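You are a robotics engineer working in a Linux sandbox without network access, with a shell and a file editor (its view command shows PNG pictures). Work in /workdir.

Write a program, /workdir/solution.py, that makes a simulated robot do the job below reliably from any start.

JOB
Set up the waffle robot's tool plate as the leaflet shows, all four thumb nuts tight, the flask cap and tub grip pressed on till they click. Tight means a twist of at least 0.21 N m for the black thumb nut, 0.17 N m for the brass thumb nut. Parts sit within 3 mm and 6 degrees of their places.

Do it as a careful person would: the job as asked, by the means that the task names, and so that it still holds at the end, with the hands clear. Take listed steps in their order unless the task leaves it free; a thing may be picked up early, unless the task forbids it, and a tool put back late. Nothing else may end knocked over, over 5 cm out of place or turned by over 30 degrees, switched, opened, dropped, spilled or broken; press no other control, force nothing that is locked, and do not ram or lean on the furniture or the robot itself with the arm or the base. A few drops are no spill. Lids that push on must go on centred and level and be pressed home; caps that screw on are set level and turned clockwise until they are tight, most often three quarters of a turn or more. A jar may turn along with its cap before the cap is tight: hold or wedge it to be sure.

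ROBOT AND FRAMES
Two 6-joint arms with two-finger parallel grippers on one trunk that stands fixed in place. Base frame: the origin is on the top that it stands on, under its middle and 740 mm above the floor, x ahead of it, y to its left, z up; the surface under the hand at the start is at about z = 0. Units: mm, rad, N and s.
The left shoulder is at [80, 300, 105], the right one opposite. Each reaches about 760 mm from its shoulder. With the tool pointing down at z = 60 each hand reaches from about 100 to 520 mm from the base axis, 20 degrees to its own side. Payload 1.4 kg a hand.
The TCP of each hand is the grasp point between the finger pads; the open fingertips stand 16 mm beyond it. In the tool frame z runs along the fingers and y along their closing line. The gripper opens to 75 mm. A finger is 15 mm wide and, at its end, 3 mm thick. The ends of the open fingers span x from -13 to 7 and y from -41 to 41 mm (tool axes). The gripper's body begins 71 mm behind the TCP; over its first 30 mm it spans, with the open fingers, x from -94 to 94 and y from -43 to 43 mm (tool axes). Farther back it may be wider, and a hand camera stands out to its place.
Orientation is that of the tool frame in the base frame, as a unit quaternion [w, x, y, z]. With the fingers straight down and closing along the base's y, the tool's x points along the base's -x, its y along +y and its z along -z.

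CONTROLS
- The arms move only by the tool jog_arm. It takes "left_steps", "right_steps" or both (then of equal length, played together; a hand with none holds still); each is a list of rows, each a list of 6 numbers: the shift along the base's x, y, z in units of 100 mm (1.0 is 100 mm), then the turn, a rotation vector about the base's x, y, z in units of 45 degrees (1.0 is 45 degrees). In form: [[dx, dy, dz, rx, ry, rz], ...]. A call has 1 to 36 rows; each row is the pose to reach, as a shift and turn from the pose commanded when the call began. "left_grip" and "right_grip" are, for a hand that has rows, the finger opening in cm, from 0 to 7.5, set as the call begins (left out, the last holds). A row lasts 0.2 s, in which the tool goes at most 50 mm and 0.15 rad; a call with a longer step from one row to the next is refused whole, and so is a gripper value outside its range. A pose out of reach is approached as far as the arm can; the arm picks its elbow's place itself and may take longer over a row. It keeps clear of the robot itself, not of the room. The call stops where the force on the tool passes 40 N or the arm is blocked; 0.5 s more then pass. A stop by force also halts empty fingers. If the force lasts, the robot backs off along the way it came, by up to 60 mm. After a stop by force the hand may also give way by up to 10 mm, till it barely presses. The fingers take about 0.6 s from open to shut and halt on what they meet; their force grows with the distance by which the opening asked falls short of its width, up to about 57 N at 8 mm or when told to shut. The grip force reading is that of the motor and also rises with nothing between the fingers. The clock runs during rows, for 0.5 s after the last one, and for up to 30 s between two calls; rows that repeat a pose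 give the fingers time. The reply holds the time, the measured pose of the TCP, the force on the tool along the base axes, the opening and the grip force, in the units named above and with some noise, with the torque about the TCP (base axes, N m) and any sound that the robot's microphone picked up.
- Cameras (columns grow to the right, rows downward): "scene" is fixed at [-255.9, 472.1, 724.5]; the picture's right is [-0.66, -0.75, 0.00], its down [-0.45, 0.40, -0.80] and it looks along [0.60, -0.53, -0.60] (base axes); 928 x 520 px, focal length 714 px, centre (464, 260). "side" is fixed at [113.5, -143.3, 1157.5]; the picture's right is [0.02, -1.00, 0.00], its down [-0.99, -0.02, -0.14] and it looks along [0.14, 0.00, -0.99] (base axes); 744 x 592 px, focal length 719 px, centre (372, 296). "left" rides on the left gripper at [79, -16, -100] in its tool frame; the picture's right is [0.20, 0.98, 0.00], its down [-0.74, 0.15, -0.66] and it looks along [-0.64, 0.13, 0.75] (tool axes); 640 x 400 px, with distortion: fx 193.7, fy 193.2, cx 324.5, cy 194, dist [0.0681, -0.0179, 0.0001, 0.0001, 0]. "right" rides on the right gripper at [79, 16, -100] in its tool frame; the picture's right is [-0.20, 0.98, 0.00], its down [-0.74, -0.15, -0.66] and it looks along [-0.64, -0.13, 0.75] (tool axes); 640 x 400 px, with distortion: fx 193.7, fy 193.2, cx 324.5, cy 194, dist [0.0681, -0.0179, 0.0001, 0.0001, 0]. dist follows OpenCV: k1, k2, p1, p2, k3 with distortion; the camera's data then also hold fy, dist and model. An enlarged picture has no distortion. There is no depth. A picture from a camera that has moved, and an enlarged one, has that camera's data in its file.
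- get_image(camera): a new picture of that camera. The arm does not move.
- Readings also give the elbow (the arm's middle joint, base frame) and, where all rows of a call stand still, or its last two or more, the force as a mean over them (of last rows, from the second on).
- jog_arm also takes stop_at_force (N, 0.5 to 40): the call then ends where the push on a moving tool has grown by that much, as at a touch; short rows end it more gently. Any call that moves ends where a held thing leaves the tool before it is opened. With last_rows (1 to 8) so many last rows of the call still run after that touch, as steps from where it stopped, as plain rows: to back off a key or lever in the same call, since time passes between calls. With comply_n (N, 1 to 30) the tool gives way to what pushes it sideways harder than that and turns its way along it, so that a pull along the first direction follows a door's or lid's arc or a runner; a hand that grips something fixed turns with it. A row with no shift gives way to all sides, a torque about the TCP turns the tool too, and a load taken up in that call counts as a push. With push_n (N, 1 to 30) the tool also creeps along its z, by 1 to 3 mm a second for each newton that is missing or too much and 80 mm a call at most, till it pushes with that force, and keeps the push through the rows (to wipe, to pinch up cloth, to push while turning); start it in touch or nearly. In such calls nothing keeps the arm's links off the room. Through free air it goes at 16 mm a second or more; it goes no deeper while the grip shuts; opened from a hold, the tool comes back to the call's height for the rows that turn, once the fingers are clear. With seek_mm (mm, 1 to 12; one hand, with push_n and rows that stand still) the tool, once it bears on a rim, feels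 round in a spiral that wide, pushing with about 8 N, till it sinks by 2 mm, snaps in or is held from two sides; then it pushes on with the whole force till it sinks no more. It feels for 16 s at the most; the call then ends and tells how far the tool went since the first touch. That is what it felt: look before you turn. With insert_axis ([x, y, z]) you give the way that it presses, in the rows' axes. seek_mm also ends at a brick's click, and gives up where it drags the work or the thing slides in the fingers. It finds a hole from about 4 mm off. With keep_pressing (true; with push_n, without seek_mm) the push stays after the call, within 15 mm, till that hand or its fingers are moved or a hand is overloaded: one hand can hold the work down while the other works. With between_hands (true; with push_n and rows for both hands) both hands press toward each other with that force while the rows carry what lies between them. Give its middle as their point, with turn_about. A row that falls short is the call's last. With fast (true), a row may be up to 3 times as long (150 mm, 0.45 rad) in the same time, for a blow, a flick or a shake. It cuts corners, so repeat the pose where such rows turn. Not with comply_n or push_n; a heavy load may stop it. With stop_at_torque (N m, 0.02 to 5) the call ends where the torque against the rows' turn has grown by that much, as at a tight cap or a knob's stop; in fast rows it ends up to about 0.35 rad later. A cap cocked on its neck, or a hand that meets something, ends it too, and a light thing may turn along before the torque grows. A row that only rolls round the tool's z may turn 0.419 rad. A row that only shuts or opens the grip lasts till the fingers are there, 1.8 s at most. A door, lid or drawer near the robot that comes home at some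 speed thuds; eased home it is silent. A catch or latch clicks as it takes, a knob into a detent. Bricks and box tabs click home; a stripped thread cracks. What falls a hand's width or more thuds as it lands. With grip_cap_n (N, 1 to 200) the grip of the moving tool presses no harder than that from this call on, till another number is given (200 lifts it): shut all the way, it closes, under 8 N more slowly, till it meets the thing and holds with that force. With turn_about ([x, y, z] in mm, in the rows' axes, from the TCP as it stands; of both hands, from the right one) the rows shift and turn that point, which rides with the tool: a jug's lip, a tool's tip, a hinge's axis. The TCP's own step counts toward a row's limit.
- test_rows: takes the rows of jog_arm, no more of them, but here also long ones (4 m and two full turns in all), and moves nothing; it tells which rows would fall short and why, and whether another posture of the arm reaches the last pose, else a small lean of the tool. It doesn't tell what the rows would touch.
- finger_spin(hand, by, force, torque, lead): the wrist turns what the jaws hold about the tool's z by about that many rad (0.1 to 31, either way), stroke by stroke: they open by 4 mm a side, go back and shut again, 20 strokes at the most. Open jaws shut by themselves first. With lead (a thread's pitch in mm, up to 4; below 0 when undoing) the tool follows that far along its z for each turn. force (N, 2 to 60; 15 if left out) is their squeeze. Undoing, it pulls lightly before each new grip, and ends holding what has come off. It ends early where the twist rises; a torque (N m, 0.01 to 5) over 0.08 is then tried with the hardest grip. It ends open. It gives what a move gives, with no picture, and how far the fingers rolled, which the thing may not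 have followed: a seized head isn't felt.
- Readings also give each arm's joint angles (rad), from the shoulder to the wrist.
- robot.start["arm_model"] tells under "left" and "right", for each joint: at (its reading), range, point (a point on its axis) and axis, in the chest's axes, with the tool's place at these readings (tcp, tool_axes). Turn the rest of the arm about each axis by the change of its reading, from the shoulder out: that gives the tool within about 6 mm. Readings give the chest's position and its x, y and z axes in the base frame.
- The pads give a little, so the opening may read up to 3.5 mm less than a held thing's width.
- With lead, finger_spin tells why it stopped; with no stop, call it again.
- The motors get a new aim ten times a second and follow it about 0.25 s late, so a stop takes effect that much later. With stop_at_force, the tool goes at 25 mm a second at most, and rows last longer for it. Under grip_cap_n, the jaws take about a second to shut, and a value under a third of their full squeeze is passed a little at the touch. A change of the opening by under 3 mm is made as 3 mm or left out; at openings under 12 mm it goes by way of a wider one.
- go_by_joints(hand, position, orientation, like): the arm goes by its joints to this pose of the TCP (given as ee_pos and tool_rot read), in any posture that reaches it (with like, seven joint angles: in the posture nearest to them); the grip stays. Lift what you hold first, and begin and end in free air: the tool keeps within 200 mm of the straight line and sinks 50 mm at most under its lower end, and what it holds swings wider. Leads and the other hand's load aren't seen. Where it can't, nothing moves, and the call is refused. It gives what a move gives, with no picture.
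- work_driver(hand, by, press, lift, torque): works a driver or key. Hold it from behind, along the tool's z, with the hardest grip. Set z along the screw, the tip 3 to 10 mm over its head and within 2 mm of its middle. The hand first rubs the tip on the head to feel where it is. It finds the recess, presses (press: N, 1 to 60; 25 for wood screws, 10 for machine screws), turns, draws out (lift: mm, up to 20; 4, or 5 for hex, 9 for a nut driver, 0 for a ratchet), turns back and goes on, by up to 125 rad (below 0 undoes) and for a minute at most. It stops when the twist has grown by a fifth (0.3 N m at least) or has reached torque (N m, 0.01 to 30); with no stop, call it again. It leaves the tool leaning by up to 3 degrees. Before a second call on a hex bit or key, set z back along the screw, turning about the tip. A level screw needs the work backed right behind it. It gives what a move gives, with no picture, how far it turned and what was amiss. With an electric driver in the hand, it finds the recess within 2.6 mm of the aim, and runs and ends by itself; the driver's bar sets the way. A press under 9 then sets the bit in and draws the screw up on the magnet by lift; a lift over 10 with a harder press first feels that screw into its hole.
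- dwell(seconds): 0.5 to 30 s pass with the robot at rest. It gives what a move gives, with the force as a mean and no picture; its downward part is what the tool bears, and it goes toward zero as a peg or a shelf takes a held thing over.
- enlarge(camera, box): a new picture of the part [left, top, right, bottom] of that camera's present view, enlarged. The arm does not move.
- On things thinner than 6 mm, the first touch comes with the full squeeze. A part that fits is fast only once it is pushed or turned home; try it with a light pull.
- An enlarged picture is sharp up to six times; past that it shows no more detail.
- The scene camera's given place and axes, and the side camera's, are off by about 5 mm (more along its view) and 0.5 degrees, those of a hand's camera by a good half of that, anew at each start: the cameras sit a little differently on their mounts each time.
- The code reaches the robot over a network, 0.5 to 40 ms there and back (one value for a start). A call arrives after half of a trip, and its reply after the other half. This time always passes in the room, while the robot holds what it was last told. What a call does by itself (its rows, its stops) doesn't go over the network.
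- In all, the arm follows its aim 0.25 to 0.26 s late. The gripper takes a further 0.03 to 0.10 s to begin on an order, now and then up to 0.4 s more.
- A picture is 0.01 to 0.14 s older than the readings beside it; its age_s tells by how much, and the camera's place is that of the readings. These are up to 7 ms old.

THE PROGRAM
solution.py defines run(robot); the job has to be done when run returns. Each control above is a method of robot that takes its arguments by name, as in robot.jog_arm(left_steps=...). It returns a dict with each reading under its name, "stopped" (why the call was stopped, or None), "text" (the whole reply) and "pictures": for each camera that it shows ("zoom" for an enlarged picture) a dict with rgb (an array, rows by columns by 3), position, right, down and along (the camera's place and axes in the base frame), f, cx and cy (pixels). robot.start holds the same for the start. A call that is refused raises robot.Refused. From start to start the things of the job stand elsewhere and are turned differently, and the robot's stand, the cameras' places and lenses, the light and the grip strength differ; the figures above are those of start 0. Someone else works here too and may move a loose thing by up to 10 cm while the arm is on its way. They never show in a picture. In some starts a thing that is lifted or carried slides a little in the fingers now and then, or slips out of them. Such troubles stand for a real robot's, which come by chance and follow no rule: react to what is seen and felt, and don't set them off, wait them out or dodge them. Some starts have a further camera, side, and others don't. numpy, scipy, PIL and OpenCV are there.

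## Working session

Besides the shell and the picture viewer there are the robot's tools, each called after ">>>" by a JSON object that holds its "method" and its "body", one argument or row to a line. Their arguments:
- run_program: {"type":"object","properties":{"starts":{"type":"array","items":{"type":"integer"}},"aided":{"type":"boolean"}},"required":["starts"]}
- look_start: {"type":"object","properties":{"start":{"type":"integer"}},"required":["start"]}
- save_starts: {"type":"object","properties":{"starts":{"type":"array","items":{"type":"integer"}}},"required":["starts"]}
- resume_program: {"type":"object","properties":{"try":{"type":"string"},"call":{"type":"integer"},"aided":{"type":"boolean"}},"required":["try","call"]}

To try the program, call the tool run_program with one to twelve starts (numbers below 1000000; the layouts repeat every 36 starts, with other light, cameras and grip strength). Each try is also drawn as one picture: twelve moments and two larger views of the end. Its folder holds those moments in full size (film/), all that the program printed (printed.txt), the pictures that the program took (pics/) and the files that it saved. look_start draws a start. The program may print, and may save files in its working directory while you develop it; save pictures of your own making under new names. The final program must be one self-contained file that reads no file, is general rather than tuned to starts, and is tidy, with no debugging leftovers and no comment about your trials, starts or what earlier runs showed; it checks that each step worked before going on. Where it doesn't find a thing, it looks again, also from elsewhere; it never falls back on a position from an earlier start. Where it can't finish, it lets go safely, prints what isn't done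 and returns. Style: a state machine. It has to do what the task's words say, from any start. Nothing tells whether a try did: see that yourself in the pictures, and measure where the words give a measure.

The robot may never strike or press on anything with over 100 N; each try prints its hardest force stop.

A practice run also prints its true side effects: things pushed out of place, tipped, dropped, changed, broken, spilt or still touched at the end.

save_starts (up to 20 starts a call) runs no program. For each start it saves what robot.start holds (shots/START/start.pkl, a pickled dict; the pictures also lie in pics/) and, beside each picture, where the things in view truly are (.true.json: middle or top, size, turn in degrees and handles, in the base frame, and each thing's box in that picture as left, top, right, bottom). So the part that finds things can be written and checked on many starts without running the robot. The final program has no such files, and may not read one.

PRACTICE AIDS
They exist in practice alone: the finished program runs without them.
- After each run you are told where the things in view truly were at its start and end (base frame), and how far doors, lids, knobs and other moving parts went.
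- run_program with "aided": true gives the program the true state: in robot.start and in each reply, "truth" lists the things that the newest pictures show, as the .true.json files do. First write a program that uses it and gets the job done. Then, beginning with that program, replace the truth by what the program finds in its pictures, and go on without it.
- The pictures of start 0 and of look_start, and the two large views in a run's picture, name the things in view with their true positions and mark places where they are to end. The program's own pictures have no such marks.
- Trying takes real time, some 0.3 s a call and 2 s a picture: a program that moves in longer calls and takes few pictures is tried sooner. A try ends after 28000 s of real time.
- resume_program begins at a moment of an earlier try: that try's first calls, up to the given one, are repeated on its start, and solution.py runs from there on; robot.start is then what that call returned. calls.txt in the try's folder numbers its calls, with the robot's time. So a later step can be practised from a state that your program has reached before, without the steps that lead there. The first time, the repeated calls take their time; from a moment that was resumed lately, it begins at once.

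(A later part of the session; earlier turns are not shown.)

```bash
cd /workdir && wc -l src/*.py && cat src/j_job.py
```

```text
    94 src/a_geometry.py
    87 src/b_kinematics.py
   367 src/c_shapes.py
   276 src/d_views.py
   147 src/e_parts.py
   334 src/f_world.py
   101 src/f_world2.py
   253 src/g_finder.py
    84 src/g_hunt.py
   211 src/h_planner.py
   216 src/i_rig.py
   386 src/j_job.py
  2556 total
from i_rig import *

# --------------------------------------------------------------------------------------- job

# Postures (of the right arm, in degrees) from which the hand's camera looks down on the table.
LOOKOUTS = ((25, 0, -10, -6, 20, -90), (15, 10, -20, -6, -20, 90), (-30, 0, -10, -6, -20, 90),
            (5, -14, 0, -6, 0, 0))
MORE_LOOKOUTS = ((55, 10, -20, -6, 0, 0), (-20, 15, -25, -6, 0, 0), (-65, 0, -10, -6, 0, 0),
                 (50, 0, -10, -6, -20, 90), (-60, 0, -10, -6, 20, -90), (20, 20, -30, -6, 0, 0))
TABLE_POINTS = AREA[20:-10:10, 35:-35:10].reshape(-1, 3) + 10 * Z


def corners_of(shape, pose, margin):
    points = apply(pose, np.vstack(shape.solids))
    return (points[:, None] + margin * np.r_[np.eye(3), -np.eye(3)]).reshape(-1, 3)


class Job:
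    """The state machine. Each state is a method that returns the next one."""

    def __init__(self, robot):
        self.rig = Rig(robot)
        self.world = self.rig.world
        self.steps = list(leaflet_steps())
        self.grasps = {kind: Grasps(kind) for kind in KINDS.values() if kind.pinches}
        self.body = self.hand = self.move = self.stroke = self.taken_at = None
        self.tries = self.surveys = self.mishaps = self.probes = self.strokes = 0
        self.hover, self.drags = 0.0, []

    def run(self):
        state = self.survey
        while state:
            try:
                state = state()
            except Slipped:
                state = self.lose_load
            except (Blocked, self.rig.robot.Refused):
                self.mishaps += 1
                state = self.back_off if self.mishaps < 10 else self.report

    # -- what the states share

    @property
    def step(self):
        return self.steps[0]

    @property
    def base(self):
        return self.world.named(self.step.base)[0]

    def goal(self):
        return self.base.local @ shift(*self.step.seat)

    def target(self):
        """Where the present move is to leave the part."""
        return self.goal() @ self.move.target if self.move.final else self.move.target

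    def grasp_pose(self):
        pose, move = self.body.local, self.move
        return skewed(pose @ move.grasp, pose @ move.centre[:, None], move.skew)

    def placing_pose(self, height):
        """The tool's pose with the part so high over its target."""
        return shift(z=height) @ self.target() @ inv(self.body.local)

    def can_place(self):
        """Whether the part can still be set down, as it now sits between the fingers."""
        tool, terrain = self.placing_pose(0), terrain_of(self.world)
        return (self.world.solve(self.hand, tool)[1] > 0
                and terrain.gap(terrain.bare, tool, np.r_[BODY_POINTS, fingers_at(self.move.width + 3)]) > -1)

    def height(self):
        return (self.world.pose(self.body) - self.target())[2, 3]

    def placed(self, height=0.0):
        """Whether the part is in its place, or at most so high over it."""
        pose, goal = self.body.local, self.goal()
        error = (pose - goal)[:3, 3]
        return (norm(error[:2]) < 2.5 and -3 < error[2] < height + 1.8
                and self.body.kind.mismatch(pose, goal)[1] < 4 * DEG)

    def on_nut(self):
        """The tool's poses in a stroke on the nut."""
        return shift(*self.goal()[:2, 3], self.body.local[2, 3]) @ self.stroke

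    def turn_back(self):
        """Lets go of the nut, returns to the stroke's start and sees how far down it is."""
        poses, tool = self.on_nut(), self.world.tool(self.hand)
        nearest = norm(rotvec(inv(tool) @ poses)).argmin()
        self.rig.trace(self.hand, poses[nearest::-1], 8, 0.38, opening=self.body.kind.core[0] + 12, fast=True)
        self.world.loosen(self.body, spread(0.05, 0.4, 0.05, 0))
        self.world.jostle(self.goal()[:3, 3])
        self.inspect()

    def look_round(self, camera, bar, points=TABLE_POINTS):
        if camera in SIDES:
            local = apply(inv(self.world.tool(camera) @ self.world.mount(camera)), points)
            points, focal = points[(norm(local) < 570) & (local[:, 1] < 0.4 * local[:, 2])], 500
        else:
            focal = 1.25 * norm(self.rig.lenses[camera]['position'] - 330 * X)
        view = self.rig.look(camera, points, focal)
        if view:
            scan(self.world, view, bar)

    def inspect(self, *more, margin=14):
        """Takes a close picture of the part. Gives the view if the part is there."""
        body = self.body
        points = [corners_of(body.kind.shape, pose, margin) for pose in (self.world.pose(body), *more)]
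        view = self.rig.look(self.hand, np.vstack(points))
        if view and self.world.observe(view).get(body, 0) >= body.kind.support:
            body.sure = True
            return view
        return None

    def let_go(self):
        """Opens the fingers a little and lifts them off the part."""
        self.rig.open(self.hand, release_opening(self.move.width))
        self.rig.rise(self.hand, 28, touching=True)

    def lose_sight(self):
        self.world.forget(self.body)
        return self.search

    # -- the states

    def survey(self):
        rig, world = self.rig, self.world
        self.surveys += 1
        for hand in SIDES:
            rig.park(hand)
        for camera in rig.fixed_cameras:
            self.look_round(camera, 1.4)
        for lookouts, bar in ((LOOKOUTS, 1.4), (MORE_LOOKOUTS, 1.3)):
            for hand in SIDES:
                for count, lookout in enumerate(lookouts):
                    if world.missing() or self.surveys == 1 and lookouts is LOOKOUTS and count < 3:
                        rig.swing(hand, posture(hand, lookout))
                        self.look_round(hand, bar)
        for body in world.missing():
            body.lead = None
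        return self.choose

    def search(self):
        """Looks from several sides round the places from which parts have gone."""
        for body in self.world.missing():
            lead, body.lead = body.lead, None
            if lead is not None:
                for hand, joints in plan_lookouts(self.world, lead, 4):
                    self.rig.swing(hand, joints)
                    self.look_round(hand, 1.35, TABLE_POINTS[norm((TABLE_POINTS - lead)[:, :2]) < 190])
                    if body.local is not None:
                        break
        return self.choose

    def choose(self):
        """Plans the next move of the leaflet's present step."""
        world = self.world
        if not self.steps:
            return self.finish
        for body in world.loose_parts():
            if body.local is not None and body.misses >= 2:
                world.forget(body)
        if any(body.lead is not None for body in world.missing()):
            return self.search
        bodies = [body for body in world.named(self.step.part) if body.local is not None and not body.fitted]
        if not bodies or self.base.local is None:
            return self.survey if self.surveys < 4 else self.finish
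        self.tries += 1
        if self.tries > 12:
            return self.finish
        bodies.sort(key=lambda body: norm((body.local - self.goal())[:2, 3]) * (body is not self.body))
        for self.body in bodies:
            if self.step.lead and self.placed(self.step.bearing):
                return self.reach_nut
            self.move = plan_move(world, self.body, self.step, self.goal(), self.grasps[self.body.kind])
            if self.move:
                self.hand, self.body.local = self.move.hand, self.body.local @ self.move.twin
                return self.approach
        return self.lose_sight()

    def approach(self):
        """Comes down on the part in stages, looking each time whether it still lies as planned."""
        rig, hand, body, planned = self.rig, self.hand, self.body, self.body.local
        floor = tallest(self.world.loose_parts())
        top = apply(body.local, np.vstack(body.kind.shape.solids))[:, 2].max()
        low = np.clip(top + 25 - self.grasp_pose()[2, 3], 30, 60)
        high = max(floor + 32 - self.grasp_pose()[2, 3], low)
        rig.travel(hand, self.grasp_pose(), high, floor)
        rig.open(hand, approach_opening(self.move.width, self.move.skew))
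        self.world.loosen(body, spread(0.3, 0, 0, 0.5))
        for height, margin in ((high, 60), (low, 14), (10, 14))[int(high < low + 25):]:
            if height < high:
                rig.descend(hand, self.grasp_pose(), height)
            view = self.inspect(margin=margin)
            if not view:
                return self.lose_sight()
            if body.kind.reversible and height < high:
                turned = reversed_pose(self.world, view, body)
                body.local = body.local if turned is None else turned
            distance, angle = body.kind.mismatch(body.local, planned)
            if distance > 6 or angle > 6 * DEG:
                return self.choose
        return self.grasp

    def grasp(self):
        rig, hand, body, move = self.rig, self.hand, self.body, self.move
        rig.settle(hand, shift(z=4) @ self.grasp_pose(), 0.8)
        rig.glide(hand, self.grasp_pose(), touching=True)
        rig.shut(hand, body.kind.squeeze)
        if not move.width - 4.5 < rig.gap(hand) < move.width + 2 + 30 * abs(move.skew):
            rig.open(hand, approach_opening(move.width, move.skew))
            rig.rise(hand, 28, touching=True)
            return self.lose_sight()
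        tool = self.taken_at = self.world.tool(hand)
        pose, centre = body.local, (body.local @ move.centre)[:3]
        closing = (pose @ move.grasp)[:3, 1]
        squeezed = np.r_[tool[:3, 1] * ((tool[:3, 3] - centre) @ tool[:3, 1]), np.cross(closing, tool[:3, 1])]
        doubt = np.r_[0.4, 0.3, 0.3, np.array([0.6, 1, 0.6]) * DEG + abs(move.skew) / 2]
        self.world.take(body, hand, about(centre, squeezed) @ pose, doubt)
        body.width = move.width
        rig.rise(hand, 8)
        self.inspect()
        return self.carry

    def carry(self):
        travel = self.step.travel if self.move.final else 0
        self.rig.travel(self.hand, self.placing_pose(travel + 5), 8)
        self.world.loosen(self.body, spread(0.15, 0.15, 0.3, 0.3))
        if not self.inspect(self.target()):
            self.world.loosen(self.body, np.r_[4, 0.5, 4, 2 * DEG, 12 * DEG, 2 * DEG])
            if not self.inspect(margin=30):
                return self.put_back
        if not self.can_place():
            return self.put_back
        self.hover, self.probes = travel + 2, 0
        return self.align if self.move.final else self.set_down

    def set_down(self):
        self.rig.glide(self.hand, self.placing_pose(4))
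        self.rig.glide(self.hand, self.placing_pose(-0.5), 2, touching=True)
        return self.release

    def put_back(self):
        """Sets the part down where it was taken."""
        rig, hand, body = self.rig, self.hand, self.body
        tool = self.taken_at
        tool = shift(z=max(self.world.floor(tool[:3, 3]) - lowest(body.kind.shape, tool @ body.local), 0)) @ tool
        rig.travel(hand, tool, 15)
        rig.descend(hand, tool, 4)
        rig.glide(hand, tool, 2, touching=True)
        self.move.final = False
        return self.release

    def align(self):
        """Holds the part just over its seat, by sight."""
        self.probes += 1
        if self.probes > 14 or not self.can_place():
            return self.put_back
        for _ in range(3):
            self.rig.glide(self.hand, self.placing_pose(self.hover), touching=self.hover < self.step.travel)
            self.inspect(self.target())
            error = twist_between(self.world.pose(self.body), self.target())
            if norm(error[:2]) < 1.2 and norm(error[3:]) < DEG:
                break
        return self.insert

    def insert(self):
        """Lowers the part. If it stands on a rim, the next try goes a little to one side."""
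        rig, hand, step = self.rig, self.hand, self.step
        radius, angle = 0.45 * np.sqrt(max(self.probes - 2, 0)), 2.4 * self.probes
        aside = shift(radius * np.cos(angle), radius * np.sin(angle))
        end = step.bearing - 2
        for height in np.r_[np.arange(self.hover - 7, end + 3, -6), end]:
            rig.glide(hand, aside @ self.placing_pose(height), 3, touching=True)
            if self.height() > max(height + 2.8, step.bearing + 2):
                self.world.jostle(self.goal()[:3, 3])
                self.hover = min(self.height() + 3.5, step.travel + 2)
                return self.align
        self.world.jostle(self.goal()[:3, 3])
        return self.press if step.clicks else self.release

    def press(self):
        rig, hand = self.rig, self.hand
        clicks = rig.clicks
        for height in self.height() - np.arange(3, 19, 3):
            rig.glide(hand, self.placing_pose(height), 2, touching=True)
            if rig.clicks > clicks:
                rig.glide(hand, self.placing_pose(self.height()), 3, touching=True)
                return self.release
        self.hover = self.step.travel + 2
        return self.align

    def release(self):
        world, body = self.world, self.body
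        if self.move.final:
            height = self.step.bearing if self.step.lead else 0
            world.put(body, shift(z=height) @ self.target(), spread(0.6, 0.9, 0.9, 1), self.base)
        else:
            world.put(body, world.settled(body.kind, world.pose(body)), spread(1.5, 0.1, 0.1, 2))
        self.let_go()
        if not self.inspect():
            return self.lose_sight()
        return self.check if self.move.final and not self.step.lead else self.choose

    def reach_nut(self):
        rig, body = self.rig, self.body
        self.hand, self.stroke = plan_stroke(self.world, body, self.goal()[:3, 3])
        rig.travel(self.hand, self.on_nut()[0], 25)
        rig.open(self.hand, body.kind.core[0] + 12)
        self.inspect()
        rig.settle(self.hand, self.on_nut()[0], 1.5)
        self.strokes, self.drags = 0, []
        return self.run_down

    def run_down(self):
        """One stroke with a light grip, which ends where the nut begins to bear."""
        rig, hand, body = self.rig, self.hand, self.body
        self.strokes += 1
        if self.strokes > 20:
            rig.rise(hand, 28)
            return self.choose
        drops = np.arange(len(self.stroke)) * self.step.lead / 72
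        poses = [shift(z=-drop) @ pose for drop, pose in zip(drops, self.on_nut())]
        free = rig.trace(hand, poses, 8, 0.38, touching=True, opening=0, grip_cap_n=26, stop_at_torque=0.1,
                         fast=True)
        drag = rig.reply[hand + '_moment'][2]
        if free:
            body.local = shift(z=-drops[-1]) @ body.local
            self.drags.append(drag)
        self.turn_back()
        return self.run_down if free and drag < np.median(self.drags) + 0.1 else self.tighten

    def tighten(self):
        """Turns the nut in small steps with a firm grip until the twist is well over its mark."""
        rig, hand, twists = self.rig, self.hand, [0, 0]
        rig.shut(hand, self.body.kind.squeeze)
        for pose in self.on_nut()[1:15]:
            rig.glide(hand, pose, touching=True)
            twists.append(rig.reply[hand + '_moment'][2] - np.median(self.drags or [0.1]))
            if min(twists[-2:]) > 1.5 * self.step.twist:
                break
        if min(twists[-2:]) < 1.25 * self.step.twist:
            self.turn_back()
            return self.run_down
        rig.open(hand, self.body.kind.core[0] + 12)
        rig.rise(hand, 28)
        self.world.jostle(self.goal()[:3, 3])
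        self.inspect()
        return self.check

    def check(self):
        body = self.body
        if not self.placed():
            return self.choose
        twins = body.local @ body.kind.symmetries
        body.local = twins[norm(rotvec(inv(self.goal()) @ twins)).argmin()]
        body.fitted, self.tries = True, 0
        self.steps.pop(0)
        return self.choose

    def lose_load(self):
        self.world.forget(self.body)
        self.rig.open(self.hand, OPEN)
        self.rig.rise(self.hand, 30, touching=True)
        return self.search

    def back_off(self):
        """After an unforeseen touch or a refused move, goes up and takes stock."""
        hand = self.rig.moving
        self.rig.rise(hand, 30, touching=True)
        if self.rig.load(hand):
            return self.put_back
        self.look_round(hand, 1.4)
        return self.choose

    def finish(self):
        for hand in SIDES:
            self.rig.park(hand)
        return self.report

    def report(self):
        print('Not done: ' + ', '.join(step.label for step in self.steps) if self.steps else 'The plate is set up.')


def run(robot):
    Job(robot).run()
```

```bash
cd /workdir && cat src/g_hunt.py && cat src/f_world.py
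```

```text
from g_finder import *


def unexplained(world, view):
    """A copy of a view without the edges of the robot's hand and of the known bodies."""
    rest = copy.copy(view)
    rest.blocked, rest.cache = view.blocked.copy(), {}
    for body in world.found():
        edges = world.shown_edges(view, body)
        ends = edges[:, None, :3] + edges[:, None, 3:] * body.kind.shape.spacing * np.array([[-0.6], [0.6]])
        cv2.polylines(rest.blocked, list(view.project(ends)[0].round().astype(np.int32)), False, 1, 4)
    for shape, place in view.screens:
        view.fill(rest.blocked, apply(view.pose @ place, shape.solids[0]))
    return rest


class Hunt:
    """The search for a part that has fallen or was moved, and may lie any way and on anything."""

    def __init__(self, world, kind, likely=()):
        self.world, self.kind, self.poses = world, kind, list(likely)
        self.terrain, self.views = terrain_of(world), []

    def sweep(self, view, places, count=10):
        """Poses round the places at which the part's edges and colour agree best with a picture."""
        kind, strange, found = self.kind, unexplained(self.world, view), []
        colours = colour_maps(view)
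        paint = cv2.blur(colours[kind.colour], (5, 5)) if colours else np.zeros((1, 1))
        blur = max(2.0, kind.shape.radius / 22)
        yaws = 2 * np.pi * midpoints(int(2.1 * kind.shape.radius / blur))
        across = 50 * (midpoints(int(26 / blur)) - 0.5)
        for place in places[view.shows(places)]:
            spots = place * (1, 1, 0) + grid(across, across, [0])
            tops = np.c_[spots[:, :2], self.terrain.under(self.terrain.bare, UPRIGHT, spots)[1]]
            spots[:, 2] = np.minimum(tops[:, 2], PLATE_TOP)
            spots = np.r_[spots, tops[(tops[:, 2] > PLATE_TOP + 2) & (tops[:, 2] < 125)]]
            field = strange.edge_field(blur * view.scale_at(place))
            for rest in kind.rests:
                core = apply(rest, Z * np.mean(kind.core[2:]))
                tints = view.lookup(paint, view.project(spots + core * Z)[0])
                folds = kind.folds or len(yaws) if abs(rest[2, 2]) > 0.9 else 1
                for yaw in yaws[:-(-len(yaws) // folds)]:
                    pose = shift(*place) @ turn(Z, yaw) @ shift(*-core[:2]) @ rest
                    edges = moved(np.hstack(kind.shape.edges(apply(inv(pose), view.eye))), pose)
                    edges = edges[::max(1, len(edges) // 70)]
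                    pixels = view.project(edges[:, :3] + (spots - place)[:, None])[0]
                    agreement = view.lookup(field, pixels) * doubled(edge_normals(view, edges)[1])
                    scores = agreement.real.mean(1) + 0.2 * tints
                    found.append((scores.max(), shift(*spots[scores.argmax()] - place) @ pose))
        best = []
        for _, pose in sorted(found, key=lambda each: -each[0])[:20 * count]:
            gaps = [kind.mismatch(pose, other) for other in best]
            if len(best) < count and all(far > 4 * blur or angle > 25 * DEG for far, angle in gaps):
                best.append(pose)
        return best

    def weigh(self, pose):
        """Fits the part to all views at once. Gives the evidence for it and the fitted pose."""
        kind, seen = self.kind, {}
        others = [(body.kind.shape, self.world.pose(body)) for body in self.world.found()]
        cov = kind.doubt(pose, spread(2.5, 4, 6, 4))
        for view in self.views[::-1] * 3:
            edges, middle = visible_edges(view, kind.shape, pose, others), apply(pose, kind.shape.middle)
            if len(edges) > max(20, 0.4 * len(kind.shape.edges(apply(inv(pose), view.eye))[0])):
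                fit = refine(view, edges, middle, cov, search(view, edges, middle, cov), (2.0, 1.4, 1.0))
                pose, seen[view] = fit.motion @ pose, (fit.support, len(edges))
                cov = np.linalg.solve(np.eye(6) + cov @ fit.information / 30, cov)
                cov += kind.doubt(pose, spread(0.4, 0.4, 0.3, 0.3))
        if len(seen) < min(len(self.views), 2):
            return 0.0, pose
        supports, counts = np.array(list(seen.values())).T
        points = outline_points(kind.shape)
        heights, beneath = self.terrain.under(self.terrain.bare, pose, points)
        sunk = np.percentile(np.minimum(beneath, PLATE_TOP) - heights, 97)
        afloat = self.terrain.gap(self.terrain.narrow, pose, points)
        supports -= 0.05 * max(sunk - 1.5, afloat - 2, 0) * (len(seen) > 1)
        return (counts @ (supports - 0.6 * kind.plain)) * (supports.mean() > kind.plain), pose

    def add(self, view, places):
        """Takes in another view. Gives the pose that the views bear out best, if there is one."""
        self.views.append(view)
        self.poses += self.sweep(view, places)
        evidence, pose = max(map(self.weigh, self.poses), key=lambda each: each[0], default=(0, None))
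        return pose if evidence > 0 else None
from e_parts import *

# ------------------------------------------------------------------------------------- world
# The filter's state holds, for each arm, the errors named below, for each fixed camera a twist,
# and for each body a twist about its origin, in the axes of the table or of the hand holding it.

OFFSET, SLOP, FLEX, PLAY, BASE, TIP, MOUNT = (slice(6 * i, 6 * i + 6) for i in range(7))
SLOP_SIZE = np.array([0.13, 0.05, 0.06, 0.08, 0.1, 0.1]) * DEG
SLOP_TRAVEL = np.array([2, 15, 15, 10, 3, 3]) * DEG
ARM_ERRORS = np.r_[np.full(6, 2.5 * DEG), SLOP_SIZE, np.array([0, 0.05, 0.07, 0.15, 0.15, 0]) * DEG,
                   np.array([0, 0, 0, 0.15, 0.15, 0.1]) * DEG, 6, 6, 6, 0.4 * DEG, 0.4 * DEG, 0,
                   0.5, 0.3, 0.7, np.full(3, 0.1 * DEG), 3, 2.5, 3.5, np.full(3, 0.25 * DEG)]
CAMERA_ERRORS = np.r_[6, 6, 6, np.full(3, 0.6 * DEG)]


def spread(across, up, tilt, yaw):
    """Standard deviations of a twist, from mm and degrees."""
    return np.array([across, across, up, tilt * DEG, tilt * DEG, yaw * DEG])


@dataclass(eq=False)
class Body:
    kind: Kind
    slot: slice
    local: np.ndarray = None  # its pose on the table or in the hand; None while it is not found
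    hand: str = None
    width: float = 0.0  # of the place where it is held
    misses: int = 0  # pictures in a row that should have shown it and did not
    loose: bool = False  # it may have moved since it was last seen
    merit: float = 0.0  # how convincing its best sighting was
    sure: bool = False  # a second picture has borne it out
    fitted: bool = False
    lead: np.ndarray = None  # where to look for it when it has gone missing

    @property
    def bolted(self):
        return self.fitted and self.kind.name in STUD_X


class World:
    """What is known of the bodies' poses and of the robot's errors."""

    def __init__(self, fixed_cameras, joints):
        sizes = [ARM_ERRORS] * 2 + [CAMERA_ERRORS] * len(fixed_cameras)
        ends = np.cumsum([len(size) for size in sizes]).tolist()
        self.slots = {name: slice(start, end)
                      for name, start, end in zip([*SIDES, *fixed_cameras], [0] + ends, ends)}
        kinds = [kind for kind in KINDS.values() for _ in range(kind.count)]
        self.bodies = [Body(kind, slice(ends[-1] + 6 * i, ends[-1] + 6 * i + 6))
                       for i, kind in enumerate(kinds)]
        self.fingers = {hand: Body(OPEN_FINGERS, slice(-6, None), np.eye(4), hand) for hand in SIDES}
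        self.errors = np.zeros(ends[-1])
        self.cov = np.diag(np.r_[np.concatenate(sizes), np.zeros(6 * len(kinds) + 6)] ** 2)
        self.joints = dict(joints)

    def named(self, name):
        return [body for body in self.bodies if body.kind.name == name]

    def found(self):
        return [body for body in self.bodies if body.local is not None]

    def missing(self):
        return [body for body in self.bodies if body.local is None]

    def loose_parts(self):
        return [body for body in self.bodies if not body.kind.fixed and not body.fitted]

    def floor(self, point):
        """The height of the plate or the table at a point."""
        plate = self.named('plate')[0].local
        return PLATE_TOP * (plate is not None and (abs(apply(inv(plate), point)[:2]) < (175, 100)).all())

    def settled(self, kind, pose):
        """The nearest pose in which a part lies on the table or on the plate."""
        ups = [(rest @ twin)[2, :3] for rest in kind.rests for twin in kind.symmetries]
        up = pose[:3, :3] @ max(ups, key=lambda each: each @ pose[2, :3])
        middle = apply(pose, kind.shape.middle)
        level = about(middle, np.r_[0, 0, 0, np.cross(up, Z)]) @ pose
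        return shift(z=self.floor(middle) - lowest(kind.shape, level)) @ level

    def follow(self, hand, joints):
        """Takes new joint readings; the slop of a joint that has moved is partly forgotten."""
        kept = np.exp(-abs(joints - self.joints[hand]) / SLOP_TRAVEL)
        index = np.arange(len(self.cov))[self.slots[hand]][SLOP]
        self.errors[index] *= kept
        self.cov[index] *= kept[:, None]
        self.cov[:, index] *= kept
        self.cov[index, index] += (1 - kept ** 2) * SLOP_SIZE ** 2
        self.joints[hand] = joints

    def joint_errors(self, hand, joints):
        errors = self.errors[self.slots[hand]]
        torques = gravity_torques(link_frames(hand, joints + errors[OFFSET]))
        loads = np.array([np.ones(6), np.ones(6), torques, np.tanh(torques / 0.05)])
        return (errors[:24].reshape(4, 6) * loads).sum(0), loads

    def base(self, hand):
        return about(shoulder(hand), self.errors[self.slots[hand]][BASE])

    def tip(self, hand):
        return nudged(np.eye(4), self.errors[self.slots[hand]][TIP])

    def mount(self, hand):
        return nudged(camera_mount(hand), self.errors[self.slots[hand]][MOUNT])

    def links(self, hand, joints=None):
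        """The true frames of an arm's links and tool."""
        joints = self.joints[hand] if joints is None else joints
        frames = self.base(hand) @ link_frames(hand, joints + self.joint_errors(hand, joints)[0])
        frames[-1] = frames[-1] @ self.tip(hand)
        return frames

    def tool(self, hand, joints=None):
        return self.links(hand, joints)[-1]

    def solve(self, hand, poses):
        """The joint readings for true tool poses, roughly, and their distance from the limits."""
        offsets = self.errors[self.slots[hand]][OFFSET]
        return solve_joints(hand, inv(self.base(hand)) @ poses @ inv(self.tip(hand)), offsets)

    def readings_for(self, hand, pose):
        """The joint readings at which the tool truly has this pose."""
        joints = self.solve(hand, pose)[0]
        offsets = self.errors[self.slots[hand]][OFFSET]
        return joints + offsets - self.joint_errors(hand, joints)[0]

    def _tool_rows(self, hand, joints, point):
        """How the state moves a point that rides with the tool."""
        frames = self.links(hand, joints)
        axes = np.einsum('jab,jb->ja', frames[:6, :3, :3], JOINT_AXES)
        by_joint = np.c_[np.cross(axes, point - frames[:6, :3, 3]), axes].T
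        rows = np.zeros((6, len(self.cov)))
        own = rows[:, self.slots[hand]]
        own[:, :24] = np.hstack([by_joint * load for load in self.joint_errors(hand, joints)[1]])
        own[:, BASE] = lever(point - shoulder(hand))
        own[:, TIP] = lever(point - frames[-1, :3, 3]) @ both(frames[-1])
        return frames[-1], rows

    def _camera_rows(self, view, point):
        if view.camera not in SIDES:
            pose = nudged(view.given, self.errors[self.slots[view.camera]])
            rows = np.zeros((6, len(self.cov)))
            rows[:, self.slots[view.camera]] = lever(point - pose[:3, 3])
            return pose, rows
        tool, rows = self._tool_rows(view.camera, view.joints, point)
        pose = tool @ self.mount(view.camera)
        rows[:, self.slots[view.camera]][:, MOUNT] = lever(point - pose[:3, 3]) @ both(tool)
        return pose, rows

    def _body_rows(self, body, point):
        tool, rows = np.eye(4), np.zeros((6, len(self.cov)))
        if body.hand:
            tool, rows = self._tool_rows(body.hand, self.joints[body.hand], point)
        rows[:, body.slot] = lever(point - apply(tool, body.local[:3, 3])) @ both(tool)
        return rows

    def pose(self, body):
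        return self.tool(body.hand) @ body.local if body.hand else body.local

    def aim(self, view):
        """Gives a view the best estimate of its camera's pose."""
        view.pose = self._camera_rows(view, np.zeros(3))[0]

    def table_doubt(self, view, point):
        """How uncertain the table's height and slope at a point are, as a camera sees them."""
        rows = self._camera_rows(view, point)[1] * np.array([0, 0, 1, 1, 1, 0])[:, None]
        return rows @ self.cov @ rows.T

    def _define(self, body, local, rows, deviations):
        """Gives a body a new pose that depends on the state as the rows say."""
        shared = rows @ self.cov
        own = shared @ rows.T + body.kind.doubt(local, deviations)
        self.cov[body.slot], self.cov[:, body.slot] = shared, shared.T
        self.cov[body.slot, body.slot] = own
        body.local, body.misses, body.loose = local, 0, True

    def put(self, body, pose, deviations, beside=None):
        """Sets a body on the table, or relative to another body."""
        rows = self._body_rows(beside, pose[:3, 3]) if beside else np.zeros((6, len(self.cov)))
        body.hand = None
        self._define(body, pose, rows, deviations)

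    def take(self, body, hand, pose, deviations):
        """Makes a body, which is at this pose, ride with a hand."""
        tool, tool_rows = self._tool_rows(hand, self.joints[hand], pose[:3, 3])
        rows = both(tool).T @ (self._body_rows(body, pose[:3, 3]) - tool_rows)
        body.hand = hand
        self._define(body, inv(tool) @ pose, rows, deviations)

    def loosen(self, body, deviations):
        self.cov[body.slot, body.slot] += body.kind.doubt(body.local, deviations)
        body.loose = True

    def jostle(self, point):
        """Allows for a touch having shifted the parts round a point in their seats."""
        for body in self.found():
            if body.fitted and body.kind.play and norm(body.local[:2, 3] - point[:2]) < 65:
                shifts = spread(0.4, 0.05, 0.2, 0.5) * body.kind.play
                self.cov[body.slot, body.slot] += body.kind.doubt(body.local, shifts)

    def forget(self, body):
        body.lead = apply(self.pose(body), body.kind.shape.middle)
        body.local, body.hand, body.fitted = None, None, False

    def _correct(self, change):
        self.errors += change[:len(self.errors)]
        for body in self.found():
            body.local = nudged(body.local, change[body.slot])

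    def _sight_rows(self, view, body):
        """A body's pose, and how the state moves its middle relative to a camera."""
        pose = self.pose(body)
        middle = apply(pose, body.kind.shape.middle)
        view.pose, camera_rows = self._camera_rows(view, middle)
        return pose, middle, self._body_rows(body, middle) - camera_rows

    def _absorb(self, view, body, fit, gate):
        """Updates the state with a fit, unless the surprise is beyond the gate."""
        shape, (pose, middle, rows) = body.kind.shape, self._sight_rows(view, body)
        seen = inv(view.pose) @ fit.motion @ pose @ shift(*shape.middle)
        sight = middle - view.eye
        bias = np.diag(np.r_[np.full(3, 0.08), np.full(3, 0.12 / shape.radius)] ** 2)
        bias[:3, :3] += np.outer(sight, sight) * (0.15 / shape.radius) ** 2
        bias *= 1 + 3 / view.scale_at(middle) ** 2
        damping = np.linalg.inv(np.eye(6) + fit.information @ bias)
        information, pull = damping @ fit.information, damping @ fit.pull
        total = np.zeros(len(self.cov))
        for attempt in range(3):
            gap = twist_between(pose @ shift(*shape.middle), view.pose @ seen) + rows @ total
            wanted = pull + information @ gap
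            shared = self.cov @ rows.T
            expected = rows @ shared
            gain = np.linalg.inv(np.eye(6) + information @ expected)
            if attempt == 0:
                answer = gain @ wanted
                rest = gap - expected @ answer
                self.surprise = answer @ expected @ answer + rest @ information @ rest + 2 * rest @ pull
                if self.surprise > gate:
                    return False
            change = shared @ gain @ wanted - total
            self._correct(change)
            total += change
            pose, middle, rows = self._sight_rows(view, body)
            if abs(change[:len(self.errors)]).max() < 0.5:
                break
        self.cov -= shared @ gain @ information @ shared.T
        self.cov = (self.cov + self.cov.T) / 2
        body.misses, body.loose = 0, False
        return True

    def shown_edges(self, view, body):
        others = [(other.kind.shape, self.pose(other)) for other in self.found() if other is not body]
        return visible_edges(view, body.kind.shape, self.pose(body), others)

    def _register(self, view, body, edges):
        """The common motion of the edges of bodies at rest. A surprising one means slop in the arm."""
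        _, middle, rows = self._sight_rows(view, body)
        cov = rows @ self.cov @ rows.T
        broad = cov + np.diag(spread(1.2, 0.8, 0.2, 0.2) ** 2)
        fit = refine(view, edges, middle, broad, search(view, edges, middle, broad), (1.5, 1.0))
        twist = twist_between(shift(*middle), fit.motion @ shift(*middle))
        cov += np.diag(spread(0.2, 0.3, 0.2, 0.2) ** 2)
        surprise = twist @ np.linalg.solve(np.eye(6) + fit.information @ cov, fit.information @ twist)
        if view.camera in SIDES and fit.support > 0.7 and surprise > 12:
            index = np.arange(len(self.cov))[self.slots[view.camera]][SLOP]
            self.cov[index, index] += (2.5 * SLOP_SIZE) ** 2
        return fit.motion if fit.support > 0.6 else None

    def observe(self, view):
        """Refines everything with a picture. Tells how well it showed each body in it."""
        self.aim(view)
        edges = {body: self.shown_edges(view, body) for body in self.found() if body.kind.core}
        in_view = sorted((body for body in edges if len(edges[body]) >= 20),
                         key=lambda body: (body.loose, body.hand is not None, -len(edges[body])))
        first = {body: self.pose(body) for body in in_view}
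        settled = [body for body in in_view if not body.loose and not body.hand]
        together = self._register(view, settled[0], np.vstack([edges[body] for body in settled])) \
            if settled else None
        supports = {}
        for body in in_view:
            now = moved(edges[body], self.pose(body) @ inv(first[body]))
            supports[body] = self._measure(view, body, now, together if body in settled else None)
            if supports[body] >= body.kind.support:
                together = None
        return supports

    def measure(self, view, body, motion=None):
        """Refines everything with one body, which may be known to be seen after a motion."""
        edges = self.shown_edges(view, body)
        return self._measure(view, body, edges, motion) if len(edges) >= 20 else 0.0

    def observe_fingers(self, view):
        """Learns how a camera sits on its hand from the open fingers' outline."""
        body = self.fingers[view.camera]
        pose = self._sight_rows(view, body)[0]
        edges = moved(body.kind.shape.creases[:, :6], pose)
        support = self._measure(view, body, edges[view.shows(edges[:, :3])], None)
        return support >= body.kind.support

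    def _jolt(self, body):
        """The covariance of a sudden move: a slide between the fingers, or a push."""
        if body.hand:
            arm = lever(body.local[:3, 3] - 8 * Z)
            return arm @ body.kind.doubt(body.local, np.r_[3.5, 0.8, 3.5, 2 * DEG, 8 * DEG, 2 * DEG]) @ arm.T
        lying = lowest(body.kind.shape, body.local) < self.floor(body.local[:3, 3]) + 1.5
        return body.kind.doubt(body.local, spread(3, 0.5, 0.5, 4) if lying else spread(2.5, 2, 2.5, 4))

    def _measure(self, view, body, edges, motion):
        """Fits one body. If it is not where it should be, looks whether it has moved a little."""
        (pose, middle, rows), kind = self._sight_rows(view, body), body.kind
        cov = rows @ self.cov @ rows.T + kind.doubt(pose, spread(0.2, 0.2, 0.1, 0.1))
        if motion is None:
            start = search(view, edges, middle, cov)
        else:
            start = twist_between(shift(*middle), motion @ shift(*middle))
        fit = refine(view, edges, middle, cov, start)
        shown = len(edges) / len(kind.shape.edges(apply(inv(pose), view.eye))[0])
        steady = kind.fixed or body.bolted or len(edges) < 40 or shown < 0.3
        clear = steady or fit.support > kind.support + 0.35
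        if clear and fit.support >= kind.support and self._absorb(view, body, fit, 30):
            return fit.support
        if not steady:
            jolt = self._jolt(body)
            cov += rows[:, body.slot] @ jolt @ rows[:, body.slot].T
            again = refine(view, edges, middle, cov, search(view, edges, middle, cov))
            if not clear and fit.support >= max(kind.support, again.support - 0.1):
                if self._absorb(view, body, fit, 30):
                    return fit.support
            if again.support >= max(kind.support + 0.1, fit.support - 0.02):
                self.cov[body.slot, body.slot] += jolt
                if self._absorb(view, body, again, 60):
                    return again.support
        body.misses += shown > 0.6 and view.scale_at(middle) > 0.7
        return min(fit.support, kind.support - 0.01)
```

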